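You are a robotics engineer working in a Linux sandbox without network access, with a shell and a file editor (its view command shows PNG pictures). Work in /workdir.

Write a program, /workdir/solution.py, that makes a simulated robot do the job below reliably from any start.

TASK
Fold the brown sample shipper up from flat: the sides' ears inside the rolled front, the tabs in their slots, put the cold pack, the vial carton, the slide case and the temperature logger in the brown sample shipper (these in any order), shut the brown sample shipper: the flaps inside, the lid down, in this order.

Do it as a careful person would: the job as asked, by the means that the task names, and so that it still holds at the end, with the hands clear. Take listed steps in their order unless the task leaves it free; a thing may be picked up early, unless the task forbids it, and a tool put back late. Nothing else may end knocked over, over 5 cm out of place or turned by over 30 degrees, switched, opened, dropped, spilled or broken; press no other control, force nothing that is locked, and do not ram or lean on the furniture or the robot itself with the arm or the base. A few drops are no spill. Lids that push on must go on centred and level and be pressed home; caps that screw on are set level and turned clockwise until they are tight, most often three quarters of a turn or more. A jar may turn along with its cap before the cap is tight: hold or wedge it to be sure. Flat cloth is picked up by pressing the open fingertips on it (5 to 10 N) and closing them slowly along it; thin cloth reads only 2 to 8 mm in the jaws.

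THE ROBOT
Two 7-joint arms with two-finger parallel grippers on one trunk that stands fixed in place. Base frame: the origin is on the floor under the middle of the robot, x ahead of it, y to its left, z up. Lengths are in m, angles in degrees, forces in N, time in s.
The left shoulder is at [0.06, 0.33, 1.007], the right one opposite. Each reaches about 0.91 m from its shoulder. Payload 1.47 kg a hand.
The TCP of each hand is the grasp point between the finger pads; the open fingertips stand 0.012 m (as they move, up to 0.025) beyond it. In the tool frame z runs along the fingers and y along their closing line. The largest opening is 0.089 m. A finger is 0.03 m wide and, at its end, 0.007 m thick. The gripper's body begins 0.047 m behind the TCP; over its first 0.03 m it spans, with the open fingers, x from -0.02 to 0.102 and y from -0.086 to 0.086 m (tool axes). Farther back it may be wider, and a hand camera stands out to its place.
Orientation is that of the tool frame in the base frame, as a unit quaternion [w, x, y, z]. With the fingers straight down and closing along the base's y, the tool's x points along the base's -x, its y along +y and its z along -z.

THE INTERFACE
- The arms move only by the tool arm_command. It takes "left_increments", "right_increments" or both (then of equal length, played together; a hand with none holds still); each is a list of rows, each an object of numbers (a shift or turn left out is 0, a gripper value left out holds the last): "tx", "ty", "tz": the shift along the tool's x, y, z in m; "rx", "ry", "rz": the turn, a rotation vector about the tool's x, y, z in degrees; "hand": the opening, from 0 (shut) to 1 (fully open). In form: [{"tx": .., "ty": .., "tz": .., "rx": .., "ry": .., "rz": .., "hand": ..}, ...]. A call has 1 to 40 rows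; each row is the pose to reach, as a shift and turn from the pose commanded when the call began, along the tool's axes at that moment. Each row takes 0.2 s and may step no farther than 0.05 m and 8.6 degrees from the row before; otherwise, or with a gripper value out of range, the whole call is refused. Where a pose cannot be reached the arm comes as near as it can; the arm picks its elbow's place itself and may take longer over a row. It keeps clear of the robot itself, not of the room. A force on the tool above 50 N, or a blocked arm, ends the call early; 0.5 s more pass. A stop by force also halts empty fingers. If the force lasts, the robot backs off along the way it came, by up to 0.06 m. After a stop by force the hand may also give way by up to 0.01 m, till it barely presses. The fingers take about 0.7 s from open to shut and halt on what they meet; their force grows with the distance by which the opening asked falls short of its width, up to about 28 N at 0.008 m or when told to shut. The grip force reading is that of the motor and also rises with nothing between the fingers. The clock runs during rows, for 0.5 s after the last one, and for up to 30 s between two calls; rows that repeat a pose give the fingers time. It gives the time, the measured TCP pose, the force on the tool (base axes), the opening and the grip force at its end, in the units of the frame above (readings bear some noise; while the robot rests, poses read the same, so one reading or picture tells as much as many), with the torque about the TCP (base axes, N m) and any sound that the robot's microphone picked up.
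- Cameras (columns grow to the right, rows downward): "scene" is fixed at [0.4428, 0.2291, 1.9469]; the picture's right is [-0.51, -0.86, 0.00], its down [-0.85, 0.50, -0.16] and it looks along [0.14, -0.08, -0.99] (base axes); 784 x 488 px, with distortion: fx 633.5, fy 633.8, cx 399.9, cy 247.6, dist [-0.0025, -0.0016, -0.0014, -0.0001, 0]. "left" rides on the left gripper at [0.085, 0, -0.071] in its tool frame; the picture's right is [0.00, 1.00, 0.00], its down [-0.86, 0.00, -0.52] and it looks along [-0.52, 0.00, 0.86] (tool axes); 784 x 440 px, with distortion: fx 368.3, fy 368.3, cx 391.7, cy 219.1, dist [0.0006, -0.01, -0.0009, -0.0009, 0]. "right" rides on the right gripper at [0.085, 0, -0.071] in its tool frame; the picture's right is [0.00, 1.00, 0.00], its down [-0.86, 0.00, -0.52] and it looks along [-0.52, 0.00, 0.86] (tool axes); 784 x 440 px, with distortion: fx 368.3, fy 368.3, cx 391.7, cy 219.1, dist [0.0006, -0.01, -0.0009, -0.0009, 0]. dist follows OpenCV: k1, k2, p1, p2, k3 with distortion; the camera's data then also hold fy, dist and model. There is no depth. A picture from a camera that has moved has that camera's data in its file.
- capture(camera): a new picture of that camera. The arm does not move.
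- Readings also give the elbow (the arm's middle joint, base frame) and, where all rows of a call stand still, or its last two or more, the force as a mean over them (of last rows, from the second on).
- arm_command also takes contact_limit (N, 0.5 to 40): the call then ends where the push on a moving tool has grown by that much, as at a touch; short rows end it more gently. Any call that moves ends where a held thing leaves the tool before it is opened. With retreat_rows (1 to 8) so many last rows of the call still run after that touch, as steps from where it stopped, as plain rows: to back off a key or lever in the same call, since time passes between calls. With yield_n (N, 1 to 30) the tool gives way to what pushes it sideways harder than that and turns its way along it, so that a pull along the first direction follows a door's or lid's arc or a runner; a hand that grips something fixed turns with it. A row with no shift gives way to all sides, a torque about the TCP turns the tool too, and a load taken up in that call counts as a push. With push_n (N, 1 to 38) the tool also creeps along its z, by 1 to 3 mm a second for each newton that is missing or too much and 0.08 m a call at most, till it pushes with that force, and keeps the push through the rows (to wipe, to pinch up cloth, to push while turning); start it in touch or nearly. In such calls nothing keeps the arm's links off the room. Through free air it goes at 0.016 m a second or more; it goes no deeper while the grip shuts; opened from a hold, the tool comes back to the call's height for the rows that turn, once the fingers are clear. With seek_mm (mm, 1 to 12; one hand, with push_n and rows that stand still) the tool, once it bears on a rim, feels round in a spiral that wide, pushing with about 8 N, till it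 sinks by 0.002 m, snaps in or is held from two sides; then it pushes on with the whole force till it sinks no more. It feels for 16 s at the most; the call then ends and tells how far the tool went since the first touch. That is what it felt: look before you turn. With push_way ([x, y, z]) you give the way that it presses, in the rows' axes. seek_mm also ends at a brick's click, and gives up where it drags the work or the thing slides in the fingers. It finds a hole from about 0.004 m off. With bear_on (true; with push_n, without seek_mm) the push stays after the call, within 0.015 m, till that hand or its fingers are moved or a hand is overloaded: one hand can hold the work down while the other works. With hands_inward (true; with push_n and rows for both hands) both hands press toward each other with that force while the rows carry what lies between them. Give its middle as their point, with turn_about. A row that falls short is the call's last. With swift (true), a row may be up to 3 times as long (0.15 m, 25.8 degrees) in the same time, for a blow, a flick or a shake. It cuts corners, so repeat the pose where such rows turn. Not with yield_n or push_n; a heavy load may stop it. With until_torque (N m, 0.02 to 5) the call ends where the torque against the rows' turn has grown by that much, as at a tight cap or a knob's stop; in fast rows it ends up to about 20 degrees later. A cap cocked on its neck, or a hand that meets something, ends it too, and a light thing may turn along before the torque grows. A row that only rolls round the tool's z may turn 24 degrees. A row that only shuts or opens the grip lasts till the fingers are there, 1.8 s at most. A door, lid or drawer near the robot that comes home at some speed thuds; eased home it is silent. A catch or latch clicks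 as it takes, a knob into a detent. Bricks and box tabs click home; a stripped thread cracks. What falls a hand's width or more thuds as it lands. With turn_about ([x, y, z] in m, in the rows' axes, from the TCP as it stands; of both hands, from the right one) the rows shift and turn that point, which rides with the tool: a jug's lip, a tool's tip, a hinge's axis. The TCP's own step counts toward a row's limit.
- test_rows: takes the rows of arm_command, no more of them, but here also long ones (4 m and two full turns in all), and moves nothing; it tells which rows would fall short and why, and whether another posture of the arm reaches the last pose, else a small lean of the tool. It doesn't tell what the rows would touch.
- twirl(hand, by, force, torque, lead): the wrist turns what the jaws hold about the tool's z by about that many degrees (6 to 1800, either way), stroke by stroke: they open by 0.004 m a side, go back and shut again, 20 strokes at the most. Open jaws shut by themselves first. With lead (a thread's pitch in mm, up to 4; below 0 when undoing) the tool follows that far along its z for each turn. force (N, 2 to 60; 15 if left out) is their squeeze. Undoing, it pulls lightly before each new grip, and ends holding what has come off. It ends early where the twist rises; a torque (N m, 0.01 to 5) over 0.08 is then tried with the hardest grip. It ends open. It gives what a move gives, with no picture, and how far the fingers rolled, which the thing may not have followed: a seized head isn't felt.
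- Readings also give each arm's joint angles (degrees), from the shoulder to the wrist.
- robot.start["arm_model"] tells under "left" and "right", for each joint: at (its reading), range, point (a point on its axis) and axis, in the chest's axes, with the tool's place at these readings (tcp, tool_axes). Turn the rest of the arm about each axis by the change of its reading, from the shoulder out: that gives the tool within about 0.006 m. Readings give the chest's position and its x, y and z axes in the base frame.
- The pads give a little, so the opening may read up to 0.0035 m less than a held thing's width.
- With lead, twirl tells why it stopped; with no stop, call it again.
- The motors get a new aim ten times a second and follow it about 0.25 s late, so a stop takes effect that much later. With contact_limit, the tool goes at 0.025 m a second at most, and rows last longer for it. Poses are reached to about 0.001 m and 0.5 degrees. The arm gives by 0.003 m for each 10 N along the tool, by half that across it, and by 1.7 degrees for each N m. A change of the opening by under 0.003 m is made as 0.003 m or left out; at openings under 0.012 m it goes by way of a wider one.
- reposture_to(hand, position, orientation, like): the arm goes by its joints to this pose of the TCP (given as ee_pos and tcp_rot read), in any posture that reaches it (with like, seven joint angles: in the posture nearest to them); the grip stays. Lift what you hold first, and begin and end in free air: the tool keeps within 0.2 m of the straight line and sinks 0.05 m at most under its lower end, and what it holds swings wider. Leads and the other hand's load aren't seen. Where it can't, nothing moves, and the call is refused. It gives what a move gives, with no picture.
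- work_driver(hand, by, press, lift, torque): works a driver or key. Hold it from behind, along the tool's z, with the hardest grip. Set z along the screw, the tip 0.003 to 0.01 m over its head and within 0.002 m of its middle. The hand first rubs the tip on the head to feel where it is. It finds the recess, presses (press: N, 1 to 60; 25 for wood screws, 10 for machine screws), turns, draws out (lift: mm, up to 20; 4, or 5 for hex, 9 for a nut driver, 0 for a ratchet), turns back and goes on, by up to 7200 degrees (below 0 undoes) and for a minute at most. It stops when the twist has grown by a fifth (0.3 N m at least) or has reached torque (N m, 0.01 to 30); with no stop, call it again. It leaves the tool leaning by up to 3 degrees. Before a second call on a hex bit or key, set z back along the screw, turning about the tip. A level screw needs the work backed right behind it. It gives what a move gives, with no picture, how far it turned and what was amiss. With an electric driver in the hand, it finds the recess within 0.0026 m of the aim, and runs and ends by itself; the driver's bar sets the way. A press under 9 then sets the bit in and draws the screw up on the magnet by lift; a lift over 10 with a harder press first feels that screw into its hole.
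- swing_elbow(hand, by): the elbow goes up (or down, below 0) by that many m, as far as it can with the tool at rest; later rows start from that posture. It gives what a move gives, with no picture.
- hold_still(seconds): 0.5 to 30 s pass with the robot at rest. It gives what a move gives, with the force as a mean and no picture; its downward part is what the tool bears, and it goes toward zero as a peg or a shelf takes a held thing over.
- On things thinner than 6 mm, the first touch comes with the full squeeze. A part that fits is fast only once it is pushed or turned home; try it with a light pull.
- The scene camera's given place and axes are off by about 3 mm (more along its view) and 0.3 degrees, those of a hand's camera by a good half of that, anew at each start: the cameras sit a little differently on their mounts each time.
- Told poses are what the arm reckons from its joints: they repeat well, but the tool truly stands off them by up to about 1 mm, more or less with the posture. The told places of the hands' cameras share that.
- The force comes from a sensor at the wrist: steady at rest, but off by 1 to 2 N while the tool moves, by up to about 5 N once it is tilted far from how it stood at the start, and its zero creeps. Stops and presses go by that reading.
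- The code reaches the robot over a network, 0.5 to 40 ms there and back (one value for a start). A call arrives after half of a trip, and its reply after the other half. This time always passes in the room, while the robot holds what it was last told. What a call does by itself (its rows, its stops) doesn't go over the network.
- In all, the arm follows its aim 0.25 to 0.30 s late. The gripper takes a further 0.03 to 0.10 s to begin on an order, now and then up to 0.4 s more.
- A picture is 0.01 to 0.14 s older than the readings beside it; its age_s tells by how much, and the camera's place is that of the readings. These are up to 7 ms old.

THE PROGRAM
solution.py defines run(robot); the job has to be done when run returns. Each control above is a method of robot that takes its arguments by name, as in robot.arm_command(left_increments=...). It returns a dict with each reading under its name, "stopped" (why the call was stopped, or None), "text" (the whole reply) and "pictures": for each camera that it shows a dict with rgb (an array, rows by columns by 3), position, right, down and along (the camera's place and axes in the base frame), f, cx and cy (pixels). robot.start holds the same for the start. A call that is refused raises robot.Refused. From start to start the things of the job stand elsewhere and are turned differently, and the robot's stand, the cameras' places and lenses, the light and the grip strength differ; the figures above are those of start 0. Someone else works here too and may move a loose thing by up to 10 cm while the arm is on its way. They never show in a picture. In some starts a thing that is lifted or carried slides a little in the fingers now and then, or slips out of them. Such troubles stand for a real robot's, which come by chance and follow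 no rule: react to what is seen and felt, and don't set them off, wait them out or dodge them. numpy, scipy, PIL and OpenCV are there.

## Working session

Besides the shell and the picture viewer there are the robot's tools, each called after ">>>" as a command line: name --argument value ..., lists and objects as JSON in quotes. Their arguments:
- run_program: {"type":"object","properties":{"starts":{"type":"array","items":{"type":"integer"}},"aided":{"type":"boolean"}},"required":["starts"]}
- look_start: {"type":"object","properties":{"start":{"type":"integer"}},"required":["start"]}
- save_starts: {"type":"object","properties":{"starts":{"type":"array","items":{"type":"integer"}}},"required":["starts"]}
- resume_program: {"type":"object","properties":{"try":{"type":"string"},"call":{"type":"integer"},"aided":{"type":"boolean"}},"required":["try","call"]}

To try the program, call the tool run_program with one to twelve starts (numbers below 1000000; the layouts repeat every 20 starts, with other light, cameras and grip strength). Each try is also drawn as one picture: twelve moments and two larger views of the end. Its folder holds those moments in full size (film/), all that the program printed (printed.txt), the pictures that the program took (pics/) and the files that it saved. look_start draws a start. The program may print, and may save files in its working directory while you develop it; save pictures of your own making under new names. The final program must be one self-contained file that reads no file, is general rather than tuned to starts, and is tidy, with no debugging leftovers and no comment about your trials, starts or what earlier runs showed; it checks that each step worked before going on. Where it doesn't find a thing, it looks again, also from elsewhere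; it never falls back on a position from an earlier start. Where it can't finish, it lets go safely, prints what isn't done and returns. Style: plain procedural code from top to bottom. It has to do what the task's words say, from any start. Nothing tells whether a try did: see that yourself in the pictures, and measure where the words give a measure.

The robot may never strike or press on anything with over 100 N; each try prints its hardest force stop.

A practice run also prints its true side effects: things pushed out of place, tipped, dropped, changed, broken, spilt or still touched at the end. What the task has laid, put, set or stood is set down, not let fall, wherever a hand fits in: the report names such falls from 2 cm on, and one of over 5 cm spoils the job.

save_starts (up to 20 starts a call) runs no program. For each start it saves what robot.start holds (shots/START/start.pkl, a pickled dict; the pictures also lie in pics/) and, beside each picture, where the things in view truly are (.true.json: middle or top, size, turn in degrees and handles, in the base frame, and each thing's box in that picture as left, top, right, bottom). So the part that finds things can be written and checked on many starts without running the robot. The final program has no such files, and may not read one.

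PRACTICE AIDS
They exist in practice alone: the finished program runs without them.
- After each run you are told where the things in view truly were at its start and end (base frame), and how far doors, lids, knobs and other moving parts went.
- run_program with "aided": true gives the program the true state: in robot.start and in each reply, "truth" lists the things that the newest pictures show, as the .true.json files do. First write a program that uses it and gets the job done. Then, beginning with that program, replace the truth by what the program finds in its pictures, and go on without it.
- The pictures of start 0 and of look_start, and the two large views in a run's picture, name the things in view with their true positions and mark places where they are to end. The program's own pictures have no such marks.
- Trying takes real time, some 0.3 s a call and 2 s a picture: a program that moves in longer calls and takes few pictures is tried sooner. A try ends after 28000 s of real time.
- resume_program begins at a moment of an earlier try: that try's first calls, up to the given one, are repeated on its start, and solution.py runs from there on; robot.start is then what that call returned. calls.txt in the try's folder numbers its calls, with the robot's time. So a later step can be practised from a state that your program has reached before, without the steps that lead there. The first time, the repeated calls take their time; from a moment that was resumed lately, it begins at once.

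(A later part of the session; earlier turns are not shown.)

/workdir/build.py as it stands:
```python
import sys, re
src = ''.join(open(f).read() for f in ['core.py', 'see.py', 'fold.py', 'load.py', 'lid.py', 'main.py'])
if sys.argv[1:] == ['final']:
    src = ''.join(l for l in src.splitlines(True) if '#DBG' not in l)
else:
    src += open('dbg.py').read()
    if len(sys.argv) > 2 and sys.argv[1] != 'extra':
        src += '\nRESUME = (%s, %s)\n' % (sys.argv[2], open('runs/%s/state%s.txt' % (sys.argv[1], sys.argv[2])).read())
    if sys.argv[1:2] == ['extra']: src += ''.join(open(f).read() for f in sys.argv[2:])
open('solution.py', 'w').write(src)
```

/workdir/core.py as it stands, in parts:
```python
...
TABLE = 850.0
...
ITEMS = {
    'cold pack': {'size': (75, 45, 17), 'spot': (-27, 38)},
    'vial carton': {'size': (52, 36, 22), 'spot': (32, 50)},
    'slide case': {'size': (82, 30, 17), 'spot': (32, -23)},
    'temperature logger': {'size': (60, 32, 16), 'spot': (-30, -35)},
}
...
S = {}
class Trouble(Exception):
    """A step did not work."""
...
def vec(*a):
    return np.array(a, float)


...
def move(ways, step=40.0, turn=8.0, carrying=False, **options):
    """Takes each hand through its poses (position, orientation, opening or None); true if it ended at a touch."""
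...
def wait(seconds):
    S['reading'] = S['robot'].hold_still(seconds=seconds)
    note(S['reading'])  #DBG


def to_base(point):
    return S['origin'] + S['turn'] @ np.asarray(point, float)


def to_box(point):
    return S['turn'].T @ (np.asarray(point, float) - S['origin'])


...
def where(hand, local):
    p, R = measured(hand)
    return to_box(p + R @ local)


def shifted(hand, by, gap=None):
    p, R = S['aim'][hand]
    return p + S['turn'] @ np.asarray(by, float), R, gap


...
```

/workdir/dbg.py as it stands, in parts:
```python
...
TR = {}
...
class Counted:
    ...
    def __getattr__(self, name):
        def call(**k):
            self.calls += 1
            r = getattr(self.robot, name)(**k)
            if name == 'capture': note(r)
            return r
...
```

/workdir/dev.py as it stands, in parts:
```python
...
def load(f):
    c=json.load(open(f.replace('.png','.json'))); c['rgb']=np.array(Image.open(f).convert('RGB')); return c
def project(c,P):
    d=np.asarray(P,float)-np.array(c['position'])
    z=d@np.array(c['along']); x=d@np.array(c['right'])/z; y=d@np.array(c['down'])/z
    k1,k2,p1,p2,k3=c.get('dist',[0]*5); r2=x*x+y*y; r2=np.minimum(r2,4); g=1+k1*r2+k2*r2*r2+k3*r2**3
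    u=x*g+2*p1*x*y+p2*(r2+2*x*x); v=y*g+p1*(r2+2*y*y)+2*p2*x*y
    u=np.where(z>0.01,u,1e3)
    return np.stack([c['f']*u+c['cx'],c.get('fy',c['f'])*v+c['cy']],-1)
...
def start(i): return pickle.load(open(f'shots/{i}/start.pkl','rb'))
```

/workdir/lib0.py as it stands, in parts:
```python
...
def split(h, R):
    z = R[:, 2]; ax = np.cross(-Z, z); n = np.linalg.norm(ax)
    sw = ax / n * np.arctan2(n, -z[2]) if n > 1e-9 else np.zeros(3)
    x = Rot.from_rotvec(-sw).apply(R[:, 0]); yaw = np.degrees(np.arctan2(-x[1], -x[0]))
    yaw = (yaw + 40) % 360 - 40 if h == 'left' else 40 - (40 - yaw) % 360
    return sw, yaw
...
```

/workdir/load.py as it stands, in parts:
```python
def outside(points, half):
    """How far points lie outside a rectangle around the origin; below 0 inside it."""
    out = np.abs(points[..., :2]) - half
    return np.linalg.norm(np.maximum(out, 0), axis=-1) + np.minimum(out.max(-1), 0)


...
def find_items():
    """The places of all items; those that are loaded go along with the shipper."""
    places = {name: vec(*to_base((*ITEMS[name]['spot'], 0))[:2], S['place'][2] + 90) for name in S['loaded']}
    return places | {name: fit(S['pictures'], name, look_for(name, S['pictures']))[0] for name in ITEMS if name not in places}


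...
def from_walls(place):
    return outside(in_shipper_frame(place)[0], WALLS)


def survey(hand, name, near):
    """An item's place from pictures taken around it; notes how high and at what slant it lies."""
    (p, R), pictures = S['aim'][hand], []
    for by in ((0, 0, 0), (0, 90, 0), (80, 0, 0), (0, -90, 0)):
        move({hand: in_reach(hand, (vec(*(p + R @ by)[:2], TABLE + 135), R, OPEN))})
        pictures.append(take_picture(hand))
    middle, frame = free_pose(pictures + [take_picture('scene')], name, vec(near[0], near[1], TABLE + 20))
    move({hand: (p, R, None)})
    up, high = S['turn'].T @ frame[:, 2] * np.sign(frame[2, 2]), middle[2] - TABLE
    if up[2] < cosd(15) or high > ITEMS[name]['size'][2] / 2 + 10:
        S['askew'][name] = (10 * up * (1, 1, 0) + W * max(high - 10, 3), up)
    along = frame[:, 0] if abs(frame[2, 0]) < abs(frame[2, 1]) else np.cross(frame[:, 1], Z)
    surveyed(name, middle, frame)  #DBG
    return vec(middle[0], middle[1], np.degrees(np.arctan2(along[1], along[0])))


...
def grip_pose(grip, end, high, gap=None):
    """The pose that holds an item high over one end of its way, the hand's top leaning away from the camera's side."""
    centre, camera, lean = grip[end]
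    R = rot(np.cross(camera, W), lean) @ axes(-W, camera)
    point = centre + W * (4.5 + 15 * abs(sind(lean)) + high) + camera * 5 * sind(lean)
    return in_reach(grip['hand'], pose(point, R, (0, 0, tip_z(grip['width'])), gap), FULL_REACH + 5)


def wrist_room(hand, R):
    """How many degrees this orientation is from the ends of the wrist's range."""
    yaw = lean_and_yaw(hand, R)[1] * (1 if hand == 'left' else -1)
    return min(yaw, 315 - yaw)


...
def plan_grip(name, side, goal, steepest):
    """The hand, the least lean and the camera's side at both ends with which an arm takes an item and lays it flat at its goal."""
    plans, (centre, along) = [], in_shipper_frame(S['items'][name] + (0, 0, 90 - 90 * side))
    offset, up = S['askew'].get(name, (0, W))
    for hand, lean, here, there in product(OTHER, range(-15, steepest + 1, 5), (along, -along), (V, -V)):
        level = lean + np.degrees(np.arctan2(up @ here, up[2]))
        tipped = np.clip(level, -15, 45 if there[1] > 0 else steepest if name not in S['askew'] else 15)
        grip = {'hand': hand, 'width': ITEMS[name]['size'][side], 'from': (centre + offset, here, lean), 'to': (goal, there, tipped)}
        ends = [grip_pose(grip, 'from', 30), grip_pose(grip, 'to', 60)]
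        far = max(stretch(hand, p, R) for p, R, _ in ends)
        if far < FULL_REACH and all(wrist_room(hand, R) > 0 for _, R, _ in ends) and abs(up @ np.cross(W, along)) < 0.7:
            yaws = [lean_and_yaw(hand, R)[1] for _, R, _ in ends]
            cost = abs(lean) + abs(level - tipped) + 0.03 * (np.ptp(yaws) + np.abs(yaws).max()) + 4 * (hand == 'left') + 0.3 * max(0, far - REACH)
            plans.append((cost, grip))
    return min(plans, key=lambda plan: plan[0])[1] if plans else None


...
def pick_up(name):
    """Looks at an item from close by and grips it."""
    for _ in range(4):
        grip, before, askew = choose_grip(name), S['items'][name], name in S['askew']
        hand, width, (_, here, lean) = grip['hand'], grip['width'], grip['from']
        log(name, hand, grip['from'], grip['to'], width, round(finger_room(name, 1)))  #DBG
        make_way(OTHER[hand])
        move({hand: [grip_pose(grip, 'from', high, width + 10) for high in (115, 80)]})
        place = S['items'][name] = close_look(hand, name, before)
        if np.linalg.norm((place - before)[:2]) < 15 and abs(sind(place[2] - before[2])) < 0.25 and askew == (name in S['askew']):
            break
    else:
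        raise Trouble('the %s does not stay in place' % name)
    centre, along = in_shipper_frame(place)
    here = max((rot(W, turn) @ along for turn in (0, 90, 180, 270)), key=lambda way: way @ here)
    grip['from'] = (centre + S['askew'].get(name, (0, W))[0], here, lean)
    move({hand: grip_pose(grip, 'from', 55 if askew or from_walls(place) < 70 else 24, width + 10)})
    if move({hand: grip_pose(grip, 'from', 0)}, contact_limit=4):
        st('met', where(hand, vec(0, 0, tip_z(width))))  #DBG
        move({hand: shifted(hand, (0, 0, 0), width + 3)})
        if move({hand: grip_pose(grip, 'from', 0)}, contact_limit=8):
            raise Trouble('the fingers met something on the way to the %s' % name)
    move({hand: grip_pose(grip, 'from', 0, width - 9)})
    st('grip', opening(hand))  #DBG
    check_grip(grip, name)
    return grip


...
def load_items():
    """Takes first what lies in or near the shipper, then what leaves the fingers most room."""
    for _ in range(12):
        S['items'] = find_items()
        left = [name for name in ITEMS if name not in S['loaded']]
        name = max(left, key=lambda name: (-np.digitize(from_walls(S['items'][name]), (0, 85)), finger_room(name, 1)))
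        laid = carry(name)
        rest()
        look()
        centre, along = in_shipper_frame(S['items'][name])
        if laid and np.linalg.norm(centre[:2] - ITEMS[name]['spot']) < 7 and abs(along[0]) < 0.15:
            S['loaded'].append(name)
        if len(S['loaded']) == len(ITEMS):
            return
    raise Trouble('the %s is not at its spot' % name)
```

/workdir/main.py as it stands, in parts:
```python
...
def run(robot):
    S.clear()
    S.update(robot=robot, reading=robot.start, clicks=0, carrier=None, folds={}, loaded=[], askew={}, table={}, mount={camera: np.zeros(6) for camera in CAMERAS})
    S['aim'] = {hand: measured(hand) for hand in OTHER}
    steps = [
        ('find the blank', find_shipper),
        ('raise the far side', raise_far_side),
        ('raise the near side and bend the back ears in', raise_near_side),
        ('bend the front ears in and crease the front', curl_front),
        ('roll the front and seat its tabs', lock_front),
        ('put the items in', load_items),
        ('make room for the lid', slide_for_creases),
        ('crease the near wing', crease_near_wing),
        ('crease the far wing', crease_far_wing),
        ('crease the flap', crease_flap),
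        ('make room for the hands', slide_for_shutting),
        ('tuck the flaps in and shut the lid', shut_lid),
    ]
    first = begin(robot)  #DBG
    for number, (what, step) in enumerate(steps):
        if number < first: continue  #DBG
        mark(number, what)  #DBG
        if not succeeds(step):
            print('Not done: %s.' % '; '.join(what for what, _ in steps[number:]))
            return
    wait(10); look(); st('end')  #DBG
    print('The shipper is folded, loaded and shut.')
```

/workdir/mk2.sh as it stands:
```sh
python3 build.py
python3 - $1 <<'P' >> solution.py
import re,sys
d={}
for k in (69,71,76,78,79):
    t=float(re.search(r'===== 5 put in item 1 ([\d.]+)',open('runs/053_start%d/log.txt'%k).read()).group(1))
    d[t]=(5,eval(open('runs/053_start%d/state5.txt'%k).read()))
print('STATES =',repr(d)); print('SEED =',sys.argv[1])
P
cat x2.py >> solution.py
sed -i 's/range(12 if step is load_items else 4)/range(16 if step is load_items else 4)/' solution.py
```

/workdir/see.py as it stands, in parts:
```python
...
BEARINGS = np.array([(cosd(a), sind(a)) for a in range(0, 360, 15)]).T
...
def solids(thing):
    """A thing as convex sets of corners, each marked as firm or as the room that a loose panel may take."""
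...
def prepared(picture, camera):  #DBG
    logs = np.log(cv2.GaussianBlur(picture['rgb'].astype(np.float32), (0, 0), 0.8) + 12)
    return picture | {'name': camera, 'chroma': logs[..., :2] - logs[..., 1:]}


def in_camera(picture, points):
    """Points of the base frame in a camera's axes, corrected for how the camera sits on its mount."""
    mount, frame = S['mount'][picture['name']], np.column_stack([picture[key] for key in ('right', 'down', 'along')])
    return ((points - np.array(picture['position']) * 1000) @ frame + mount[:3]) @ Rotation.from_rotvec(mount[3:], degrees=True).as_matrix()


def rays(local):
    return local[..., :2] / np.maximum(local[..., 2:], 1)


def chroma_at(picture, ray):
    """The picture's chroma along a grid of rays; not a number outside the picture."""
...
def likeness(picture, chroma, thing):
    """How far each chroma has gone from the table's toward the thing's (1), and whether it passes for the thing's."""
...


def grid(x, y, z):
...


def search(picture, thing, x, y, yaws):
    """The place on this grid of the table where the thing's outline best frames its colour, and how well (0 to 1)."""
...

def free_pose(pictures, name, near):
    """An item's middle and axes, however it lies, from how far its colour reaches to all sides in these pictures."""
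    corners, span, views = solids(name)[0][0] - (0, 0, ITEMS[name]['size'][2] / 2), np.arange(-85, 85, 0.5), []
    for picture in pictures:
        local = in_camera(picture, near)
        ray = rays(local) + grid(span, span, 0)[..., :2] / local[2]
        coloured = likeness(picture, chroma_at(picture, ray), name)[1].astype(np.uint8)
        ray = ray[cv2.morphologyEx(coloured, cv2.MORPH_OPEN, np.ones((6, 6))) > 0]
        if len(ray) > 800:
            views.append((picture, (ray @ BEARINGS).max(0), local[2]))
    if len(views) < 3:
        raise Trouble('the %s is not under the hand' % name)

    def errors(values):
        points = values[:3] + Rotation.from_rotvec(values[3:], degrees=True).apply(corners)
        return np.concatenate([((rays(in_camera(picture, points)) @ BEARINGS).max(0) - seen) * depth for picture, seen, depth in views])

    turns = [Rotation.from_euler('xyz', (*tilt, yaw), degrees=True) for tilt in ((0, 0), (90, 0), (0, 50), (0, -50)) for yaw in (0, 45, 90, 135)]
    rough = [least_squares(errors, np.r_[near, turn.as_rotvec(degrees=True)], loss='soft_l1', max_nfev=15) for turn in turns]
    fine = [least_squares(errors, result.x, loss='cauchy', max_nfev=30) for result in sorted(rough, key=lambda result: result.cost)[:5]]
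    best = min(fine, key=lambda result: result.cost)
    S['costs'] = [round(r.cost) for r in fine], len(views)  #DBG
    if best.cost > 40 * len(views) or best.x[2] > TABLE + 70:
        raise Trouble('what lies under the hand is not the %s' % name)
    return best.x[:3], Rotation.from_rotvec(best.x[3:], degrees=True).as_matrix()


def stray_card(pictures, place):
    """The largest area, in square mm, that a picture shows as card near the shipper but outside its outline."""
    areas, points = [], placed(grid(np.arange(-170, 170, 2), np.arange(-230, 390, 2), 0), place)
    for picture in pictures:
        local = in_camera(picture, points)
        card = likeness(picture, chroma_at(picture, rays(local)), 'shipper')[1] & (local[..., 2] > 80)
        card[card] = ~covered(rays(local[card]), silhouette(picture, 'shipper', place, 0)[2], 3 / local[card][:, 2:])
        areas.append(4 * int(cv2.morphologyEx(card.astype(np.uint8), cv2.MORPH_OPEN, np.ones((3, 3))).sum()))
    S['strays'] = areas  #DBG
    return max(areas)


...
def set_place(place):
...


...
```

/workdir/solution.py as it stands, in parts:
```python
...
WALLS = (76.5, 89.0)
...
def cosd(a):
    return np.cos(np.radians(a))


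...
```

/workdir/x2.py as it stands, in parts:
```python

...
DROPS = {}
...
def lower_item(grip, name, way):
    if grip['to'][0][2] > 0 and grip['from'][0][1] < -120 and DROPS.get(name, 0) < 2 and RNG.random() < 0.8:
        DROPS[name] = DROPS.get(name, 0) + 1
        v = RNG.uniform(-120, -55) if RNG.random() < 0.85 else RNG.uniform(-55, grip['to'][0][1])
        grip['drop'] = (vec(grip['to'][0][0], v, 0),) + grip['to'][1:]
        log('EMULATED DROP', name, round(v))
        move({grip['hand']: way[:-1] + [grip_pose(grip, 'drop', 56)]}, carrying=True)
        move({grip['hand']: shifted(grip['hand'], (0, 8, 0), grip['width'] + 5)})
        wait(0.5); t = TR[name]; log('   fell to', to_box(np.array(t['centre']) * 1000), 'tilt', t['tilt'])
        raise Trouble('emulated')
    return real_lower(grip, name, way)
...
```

```bash
cd /workdir && cat > t7.py <<'E'
import sys, pickle, ast, re, os, numpy as np
exec(open('core.py').read()+open('see.py').read()+open('load.py').read())
import dev
np.set_printoptions(precision=1, suppress=True)
def log(*a): print(*a)
def nums(s): return np.array([float(x) for x in s.split()])
def cases(run, src, limit):
    st=pickle.loads(ast.literal_eval(open('runs/%s/state5.txt'%src).read()))
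    out=[]; place=None
    files=sorted(int(f.split('_')[0]) for f in os.listdir('runs/%s/pics'%run) if f.endswith('scene.png'))
    have={int(f.split('_')[0]):f for f in os.listdir('runs/%s/pics'%run) if f.endswith('.png')}
    lines=open('runs/%s/log.txt'%run).read().splitlines()
    calls=[int(l.split()[-1]) for l in lines if l.startswith('   survey')]
    off=max(range(0,80),key=lambda o:sum(c+o in files and c+o-1 in have and c+o-3 in have for c in calls))
    for l in lines:
        if l.startswith('   look ['): place=nums(re.search(r'\[(.*?)\]',l).group(1))
        if l.startswith('   survey'):
            m=re.match(r'   survey (.*?) \[(.*?)\].*true tilt (\d+) err \[(.*?)\].*call (\d+)',l)
            set_place(place); true=to_base(nums(m.group(2)))-nums(m.group(4)); c=int(m.group(5))+off
            out.append((st,place,m.group(1),true,int(m.group(3)),['runs/%s/pics/%s'%(run,have[c+k]) for k in (-7,-5,-3,-1,0)]))
    return out[:limit]
ALL=cases('054_start75','053_start75',9)+cases('055_start69','053_start69',12)
def setup(case):
    st,place,name,true,tilt,fs=case
    S.update(st); set_place(place)
    return [prepared(dev.load(f),f.split('_')[-1][:-4]) for f in fs]
if __name__=='__main__':
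  for case in ALL:
    pics=setup(case); name,true,tilt=case[2:5]
    try: mid,fr=free_pose(pics,name,vec(true[0]+8,true[1]-8,TABLE+20))
    except Trouble as t: print(name,tilt,t); continue
    print(name,'true',tilt,'z',round(true[2]-TABLE),'fit %.0f'%np.degrees(np.arccos(abs(fr[2,2]))),'err',mid-true,S['costs'])
E
cat > t8.py <<'E'
__name__='x'
exec(open('t7.py').read())
ims=[]
for k in (18,9):
    case=ALL[k]; pics=setup(case); name,true,tilt=case[2:5]
    mid,fr=free_pose(pics,name,true)
    corners=solids(name)[0][0]-(0,0,ITEMS[name]['size'][2]/2)
    row=[]
    for p in pics:
        c=dev.project(p,true/1000); s=60 if p['name']=='scene' else 130
        M=np.array([[125/s,0,125-c[0]*125/s],[0,125/s,125-c[1]*125/s]])
        im=cv2.warpAffine(p['rgb'],M,(250,250),flags=cv2.INTER_CUBIC)
        m=cv2.warpAffine(likeness(p,p['chroma'],name)[1].astype(np.uint8),M,(250,250),flags=cv2.INTER_NEAREST)
        cv2.drawContours(im,cv2.findContours(m,cv2.RETR_LIST,cv2.CHAIN_APPROX_NONE)[0],-1,(255,0,0),1)
        q=dev.project(p,(mid+corners@fr.T)/1000)@M[:,:2].T+M[:,2]
        cv2.polylines(im,[cv2.convexHull(np.round(q).astype(np.int32))],True,(255,255,0),1)
        row.append(im)
    ims.append(np.hstack(row))
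cv2.imwrite('v/sv.png',np.vstack(ims)[...,::-1])
E
python3 t8.py
```

```text
(no output)
```

View /workdir/v/sv.png

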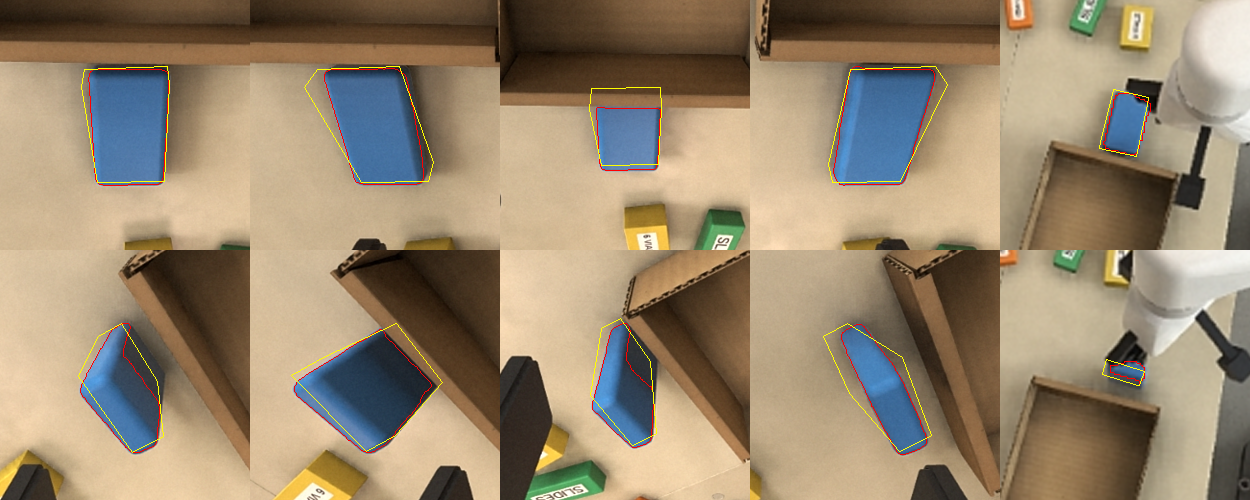

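```bash
cd /workdir && python3 - <<'E'
s=open('see.py').read()
a=s.index('def free_pose'); b=s.index('def stray_card')
s=s[:a]+'''def free_pose(pictures, name, near):
    """An item's middle and axes, however it lies, from how far its colour reaches to all sides in these pictures."""
    corners, span, views = solids(name)[0][0] - (0, 0, ITEMS[name]['size'][2] / 2), np.arange(-85, 85, 0.5), []
    for picture in pictures:
        local = in_camera(picture, near)
        ray = rays(local) + grid(span, span, 0)[..., :2] / local[2]
        coloured = likeness(picture, chroma_at(picture, ray), name)[1].astype(np.uint8)
        ray = ray[cv2.morphologyEx(coloured, cv2.MORPH_OPEN, np.ones((6, 6))) > 0]
        if len(ray) > 800:
            views.append((picture, (ray @ BEARINGS).max(0), local[2]))
    if len(views) < 3:
        raise Trouble('the %s is not under the hand' % name)

    def errors(values):
        """The values are the middle, the turn and the radius of the edges; parts of the item may be hidden."""
        radius, apart = values[6], []
        points = values[:3] + Rotation.from_rotvec(values[3:6], degrees=True).apply(corners - radius * np.sign(corners))
        for picture, seen, depth in views:
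            local = in_camera(picture, points)
            reach = rays(local) @ BEARINGS
            apart.append(((reach + radius * np.hypot(1, reach) / local[:, 2:]).max(0) - seen) * depth)
        apart = np.concatenate(apart)
        return np.r_[np.where(apart > 0, np.sqrt(np.log1p(apart ** 2)), apart / 2), 2 * max(0, TABLE + radius - points[:, 2].min()), radius - 3]

    turns = [Rotation.from_euler('xyz', (*tilt, yaw), degrees=True) for tilt in ((0, 0), (90, 0), (0, 50), (0, -50)) for yaw in (0, 45, 90, 135)]
    rough = [least_squares(errors, np.r_[near, turn.as_rotvec(degrees=True), 3], max_nfev=15) for turn in turns]
    fine = [least_squares(errors, result.x, max_nfev=40) for result in sorted(rough, key=lambda result: result.cost)[:4]]
    best = min(fine, key=lambda result: result.cost)
    S['costs'] = [round(r.cost) for r in fine], len(views), round(best.x[6], 1)  #DBG
    if best.cost > 40 * len(views) or best.x[2] > TABLE + 70:
        raise Trouble('what lies under the hand is not the %s' % name)
    return best.x[:3], Rotation.from_rotvec(best.x[3:6], degrees=True).as_matrix()


'''+s[b:]
open('see.py','w').write(s)
E
time python3 t7.py
```

```text
cold pack true 26 z 44 fit 26 err [-2.7 -0.8 -0.7] ([29, 29, 29, 29], 5, np.float64(6.2))
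cold pack true 26 z 44 fit 26 err [0.5 1.3 1. ] ([30, 30, 30, 30], 5, np.float64(6.5))
cold pack true 23 z 42 fit 24 err [0.5 1.9 1.6] ([33, 33, 33, 33], 5, np.float64(6.4))
cold pack true 23 z 42 fit 22 err [-0.2 -0.2  1.2] ([28, 28, 28, 28], 5, np.float64(6.4))
cold pack true 180 z 8 fit 1 err [-1.8  0.6  0.9] ([48, 48, 48, 48], 5, np.float64(7.0))
cold pack true 60 z 37 fit 61 err [-2.3 -0.4 -0.7] ([24, 24, 24, 24], 4, np.float64(5.9))
cold pack true 60 z 37 fit 63 err [0.2 0.7 0.7] ([30, 30, 30, 30], 5, np.float64(6.2))
cold pack true 61 z 37 fit 62 err [-2.4 -0.1 -0.5] ([19, 19, 19, 19], 4, np.float64(6.1))
cold pack true 61 z 37 fit 63 err [0.  1.6 0.5] ([30, 30, 30, 30], 5, np.float64(6.0))
cold pack true 90 z 37 fit 89 err [3.4 0.9 0.7] ([66, 66, 66, 66], 5, np.float64(6.0))
cold pack true 90 z 37 fit 90 err [-0.9  1.9  0.8] ([33, 33, 33, 33], 5, np.float64(6.3))
cold pack true 90 z 37 fit 84 err [ 1.  -3.6  0.9] ([74, 74, 74, 74], 4, np.float64(6.3))
cold pack true 90 z 37 fit 90 err [-1.5  2.1  1.1] ([34, 34, 34, 34], 5, np.float64(6.4))
cold pack true 90 z 37 fit 83 err [ 1.9 -3.9  0.5] ([73, 73, 73, 73], 5, np.float64(6.0))
cold pack true 90 z 37 fit 89 err [-1.5  2.   1.2] ([33, 33, 33, 33], 5, np.float64(6.5))
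cold pack true 90 z 37 fit 84 err [ 0.8 -4.1  0.9] ([68, 68, 68, 68], 4, np.float64(6.4))
cold pack true 90 z 37 fit 90 err [-1.   1.8  0.9] ([33, 33, 33, 33], 5, np.float64(6.4))
cold pack true 90 z 37 fit 83 err [ 2.2 -3.9  0.5] ([75, 75, 75, 75], 5, np.float64(5.9))
cold pack true 180 z 8 fit 3 err [ 2.5 -0.8  2.1] ([60, 60, 60, 60], 5, np.float64(7.1))
cold pack true 180 z 8 fit 2 err [ 2.4 -1.3  1.3] ([61, 61, 61, 61], 5, np.float64(6.7))
cold pack true 180 z 8 fit 3 err [ 2.2 -1.   2.2] ([62, 62, 62, 62], 5, np.float64(7.1))
real	0m13.935s
user	0m15.086s
sys	0m0.365s
```

```bash
cd /workdir && python3 - <<'E'
s=open('see.py').read()
s=s.replace("best.cost > 40 * len(views)","best.cost > 30 * len(views)")
open('see.py','w').write(s)
s=open('load.py').read()
s=s.replace("""    if up[2] < cosd(15) or high > ITEMS[name]['size'][2] / 2 + 10:
        S['askew'][name] = (10 * up * (1, 1, 0) + W * max(high - 10, 3), up)
""","""    if high > ITEMS[name]['size'][2] / 2 + 3 * (from_walls(middle) < 0) + 4.5:
        S['askew'][name] = (max(high - 10, 3), up)
""")
s=s.replace("""def wrist_room(hand, R):""","""def grip_point(name, centre, along):
    \"\"\"Where the fingers take an item; one that lies askew is taken higher up and away from the walls.\"\"\"
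    if name not in S['askew']:
        return centre
    return max((centre + by * along for by in (0, 10, -10)), key=lambda point: min(abs(outside(point, WALLS)), 40)) + W * S['askew'][name][0]


def wrist_room(hand, R):""")
s=s.replace("""    offset, up = S['askew'].get(name, (0, W))
""","""    centre, up = grip_point(name, centre, along), S['askew'].get(name, (0, W))[1]
""")
s=s.replace("'from': (centre + offset, here, lean)","'from': (centre, here, lean)")
s=s.replace("grip['from'] = (centre + S['askew'].get(name, (0, W))[0], here, lean)","grip['from'] = (grip_point(name, centre, here), here, lean)")
s=s.replace("""    for _ in range(12):
        S['items'] = find_items()
""","""    while S['carries'] < 18:
        S['items'], S['carries'] = find_items(), S['carries'] + 1
""")
s=s.replace("raise Trouble('the %s is not at its spot' % name)","raise Trouble('not all items are at their spots')")
open('load.py','w').write(s)
s=open('main.py').read()
s=s.replace("clicks=0, carrier=None,","clicks=0, carries=0, carrier=None,")
open('main.py','w').write(s)
s=open('dbg.py').read()
s=s.replace("            self.calls += 1\n","            self.calls += 1\n            if self.calls > 1100: log('TOO LONG'); raise SystemExit\n")
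open('dbg.py','w').write(s)
E
sed -i '/^sed -i/d' mk2.sh; sed -i 's/DROPS.get(name, 0) < 2 and RNG.random() < 0.8/DROPS.get(name, 0) < 1/' x2.py
cat > ll.sh <<'E'
grep -v -e '^search' -e '^   look' -e ' end L' -e unwound -e ' over ' -e ' grip ' runs/$1/log.txt | grep -v -e '^   item.* 0) [0-9.]* \[' | sed -e 's/array(//g; s/np.float64//g; s/\[(.left_ee.*//; s/  */ /g; s/L(.*//; s/\([0-9]\.[0-9]\)[0-9]\{5,\}/\1/g; s/call [0-9]*//; s/\[ /[/g; s/\. *,/,/g; s/[][()]//g; s/,//g; s/ item.*NO LABEL/NOLABEL/' | grep -v NOLABEL | cut -c1-140 | head -${2:-60}
E
sh mk2.sh 1; python3 -c "import ast;ast.parse(open('solution.py').read())"
```

```text
(no output)
```

>>> resume_program --try "053_start69" --call 240 --aided true

```text
start 69: the program ran to its end; ended at 738 s after 251 calls; force stops 0; side effects: sh slide case was dropped, not set down; slide case was let fall 5 cm into its place; temperature logger was let fall 5 cm into its place; picture: runs/056_start69/film.png
truly, at the start (base frame, m): brown sample shipper middle [0.517, 0.077, 0.851], turned -4.0 degrees; cold pack middle [0.42, -0.233, 0.858], turned -79.0 degrees; brown sample shipper inside top [0.517, 0.079, 0.853], turned -4.0 degrees; vial carton middle [0.508, -0.18, 0.861], turned -87.0 degrees; slide case middle [0.57, -0.205, 0.858], turned -102.0 degrees; temperature logger middle [0.661, -0.187, 0.858], turned -73.0 degrees; brown sample shipper left side middle [0.418, 0.084, 0.851], turned to 0.0 degrees (shut 90.0, open 0.0); brown sample shipper left back ear middle [0.426, 0.197, 0.851], turned to 0.0 degrees (shut 90.0, open 0.0); brown sample shipper left front ear middle [0.41, -0.033, 0.851], turned to -0.0 degrees (shut 90.0, open 0.0); brown sample shipper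 back wall middle [0.524, 0.191, 0.851], turned to -0.0 degrees (shut 90.0, open 0.0); brown sample shipper front wall middle [0.509, -0.037, 0.851], turned to -0.0 degrees (shut 90.0, open 0.0); brown sample shipper left lid wing middle [0.443, 0.309, 0.851], turned to 0.0 degrees (shut 90.0, open 0.0); brown sample shipper wall top middle [0.507, -0.063, 0.851], turned to 0.0 degrees (shut 90.0, open 0.0); brown sample shipper inner wall middle [0.505, -0.088, 0.851], turned to 0.0 degrees (shut 90.0, open 0.0); brown sample shipper lid middle [0.532, 0.3, 0.851], turned to 0.0 degrees (shut 90.0, open 0.0); brown sample shipper right side middle [0.616, 0.07, 0.851], turned to 0.0 degrees (shut 90.0, open 0.0)
truly, at the end (base frame, m): brown sample shipper middle [0.518, 0.08, 0.851], turned -5.0 degrees; cold pack middle [0.494, 0.123, 0.861], turned -94.0 degrees; brown sample shipper inside top [0.518, 0.082, 0.853], turned -5.0 degrees; vial carton middle [0.555, 0.129, 0.864], turned -95.0 degrees; slide case middle [0.548, 0.056, 0.861], turned -95.0 degrees; temperature logger middle [0.487, 0.049, 0.861], turned -95.0 degrees; brown sample shipper left lid wing middle [0.448, 0.314, 0.852], turned to 0.0 degrees (shut 90.0, open 0.0); brown sample shipper left back ear middle [0.474, 0.172, 0.874], turned to 91.4 degrees (shut 90.0, open 0.0); brown sample shipper lid middle [0.537, 0.303, 0.852], turned to -0.0 degrees (shut 90.0, open 0.0); thumb nut middle [0.451, -0.553, 0.876], turned -90.0 degrees; brown sample shipper lid flap middle [0.546, 0.407, 0.852], turned to 0.0 degrees (shut 90.0, open 0.0); brown sample shipper back wall middle [0.528, 0.194, 0.852], turned to 0.0 degrees (shut 90.0, open 0.0); brown sample shipper left side middle [0.441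, 0.087, 0.874], turned to 89.4 degrees (shut 90.0, open 0.0); purple vial middle [0.451, -0.595, 0.876], turned -90.0 degrees; brown sample shipper right back ear middle [0.576, 0.163, 0.874], turned to 92.0 degrees (shut 90.0, open 0.0); thumb nut middle [0.535, -0.553, 0.876], turned -90.0 degrees
truly, parts that move: brown sample shipper left side turns from 90 (shut) to 0 (open) degrees: 0 at the start, 0 to 139.4 on the way, 89.4 at the end; brown sample shipper left back ear turns from 90 (shut) to 0 (open) degrees: 0 at the start, -10.4 to 161 on the way, 91.4 at the end; brown sample shipper left front ear turns from 90 (shut) to 0 (open) degrees: -0 at the start, -10.4 to 164.2 on the way, 89.6 at the end; brown sample shipper back wall turns from 90 (shut) to 0 (open) degrees: -0 at the start, -0.5 to 0.3 on the way, 0 at the end; brown sample shipper front wall turns from 90 (shut) to 0 (open) degrees: -0 at the start, -0.1 to 90.8 on the way, 89.3 at the end; brown sample shipper left lid wing turns from 90 (shut) to 0 (open) degrees: 0 at the start, 0 to 0 on the way, 0 at the end; brown sample shipper wall top turns from 90 (shut) to 0 (open) degrees: 0 at the start, 0 to 91.9 on the way, 90.4 at the end; brown sample shipper inner wall turns from 90 (shut) to 0 (open) degrees: 0 at the start, 0 to 137.6 on the way, 88.7 at the end
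Trouble: emulated.
Trouble: emulated.
Trouble: emulated.
Trouble: emulated.
```

```bash
cd /workdir; sh ll.sh $(ls runs | tail -1)
```

```text
===== 5 put the items in 373.1 
cold pack right -70.3 -320.6 0.  -0.2 1 0.  0 -27 38 3. 0 1 0. 0.0 45 34
EMULATED DROP cold pack -84
 fell to -29. -72.5 40.  tilt 61
TROUBLE emulated 
cold pack right -8.8 -89.7 0.  0.8 0.6 -0.  0 0 -150 0. 0 1 0. 0.0 75 -7
 survey cold pack -28.9 -74.4 39.8 up -0.02 0.88 0.48 tilt 61 true tilt 61 err 0.4 -2.1 -0.2 14 14 14 14 4 6.2 
cold pack right -29.1 -64.4 29.8 -0 1 0. -15 0 -150 0. 0 1 0. 45.0 45 -10
 survey cold pack -26.9 -72.1 40.4 up -0.02 0.88 0.47 tilt 62 true tilt 61 err 2.6 0. 0.4 29 29 29 29 5 6.6 
447.8 down 45.1 -1.5 -144.3 19.  
cold pack right -0.2 -149.8 0.  -0 1 0. 0 -27 38 3. 0 1 0. 0.0 45 36
484.4 down 45.1 -27. 38.2 7.9 
temperature logger right 165.8 -256.1 0.  -0.4 0.9 0.  0 -30 -35 3. 0 1 0. 0.0 32 34
EMULATED DROP temperature logger -58
 fell to -30.9 -52.1 11.  tilt 0
TROUBLE emulated 
temperature logger right -26.4 -57.2 0.  -0 1 0. 0 -30 -35 3. 0 1 0. 0.0 32 5
546.7 down 32.0 -28.7 -36.6 3.7 
vial carton right 12.7 -260.3 0.  -0.1 1 0.  5 32 50 3. 0 1 0. 5.0 36 12
EMULATED DROP vial carton -64
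 fell to 31.9 -60. 30.  tilt 48
TROUBLE emulated 
vial carton right 59.2 -89.6 0.  -1 0 0. 5 32 50 3. 0 1 0. 5.0 36 -8
 survey vial carton 32.2 -58.3 32.3 up -0.0 0.78 0.63 tilt 51 true tilt 48 err 0.6 1.7 2.3 66 66 66 145 5 -0.6 
vial carton right 32.5 -48.3 22.3 0 1 0. -5 0 -150 0. 0 1 0. 45.0 36 -2
 survey vial carton 32.6 -59.5 34.3 up -0.61 0.49 0.62 tilt 52 true tilt 48 err 0.9 0.5 4.3 99 103 109 121 5 -2.3 
vial carton right 28.2 -50.5 24.3 -0.4 0.9 0.  0 0 -150 0. 0 1 0. 45.0 36 -10
 survey vial carton 33.9 -59.1 32.7 up 0.1 0.73 0.68 tilt 47 true tilt 48 err 2.2 0.8 2.7 63 63 86 100 5 -0.4 
vial carton right 34.6 -49.1 22.7 0.1 1 0.  0 0 -150 0. 0 1 0. 45.0 36 -4
 survey vial carton 33.8 -60.7 32.2 up -0.08 0.79 0.61 tilt 52 true tilt 48 err 2. -0.8 2.2 78 82 84 101 5 -1.7 
644.0 down 36.4 0.1 -145.3 18.1 
vial carton left 1.2 -152.3 0.  -0 -1 -0. 0 32 50 3. -0 -1 -0. 0.0 36 38
674.5 down 36.0 32.1 50.5 7.1 
slide case right 76.3 -281.3 0.  0.1 1 0.  0 32 -23 3. 0 1 0. 0.0 30 163
EMULATED DROP slide case -24
 fell to 31.7 -23.7 11.  tilt 0
TROUBLE emulated 
slide case right 35.1 -24 0.  -0 1 0. 0 32 -23 3. 0 1 0. 0.0 30 -2
727.8 down 30.0 31.5 -23.1 8.  
===== 6 make room for the lid 737.9 
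final cold pack -28.7 38.8 11.  0 -94.0
final vial carton 31.6 49.8 14.  0 -95.0
final slide case 30.6 -23.5 11.  0 -95.0
final temperature logger -29.6 -35.5 11.  0 -95.0
```

```bash
cd /workdir && cat > x3.py <<'E'

real_lower, real_begin, real_slide = lower_item, begin, slide_for_creases
DROPS = {}
def begin(robot):
    global RNG
    RNG = np.random.default_rng(int(abs(sum(robot.start['left_ee_pos']) + robot.start['pictures']['scene']['position'][0]) * 1e4))
    return real_begin(robot)
def lower_item(grip, name, way):
    if grip['to'][0][2] > 0 and grip['from'][0][1] < -120 and name not in DROPS and RNG.random() < 0.6:
        DROPS[name] = 1
        v = RNG.uniform(-120, -55)
        grip['drop'] = (vec(grip['to'][0][0], v, 0),) + grip['to'][1:]
        log('EMULATED DROP', name, round(v))
        move({grip['hand']: way[:-1] + [grip_pose(grip, 'drop', 52)]}, carrying=True)
        move({grip['hand']: shifted(grip['hand'], (0, 8, 0), grip['width'] + 5)})
        wait(0.5); t = TR[name]; log('   fell to', to_box(np.array(t['centre']) * 1000), 'tilt', t['tilt'])
        raise Trouble('emulated')
    return real_lower(grip, name, way)
def slide_for_creases():
    for n in ITEMS: t = TR[n]; log('final', n, to_box(np.array(t['centre']) * 1000), t['tilt'], t['yaw'])
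    real_slide()
E
python3 build.py extra x3.py; for f in core see fold load lid main; do cp $f.py bak/${f}_056.py; done
```

```text
(no output)
```

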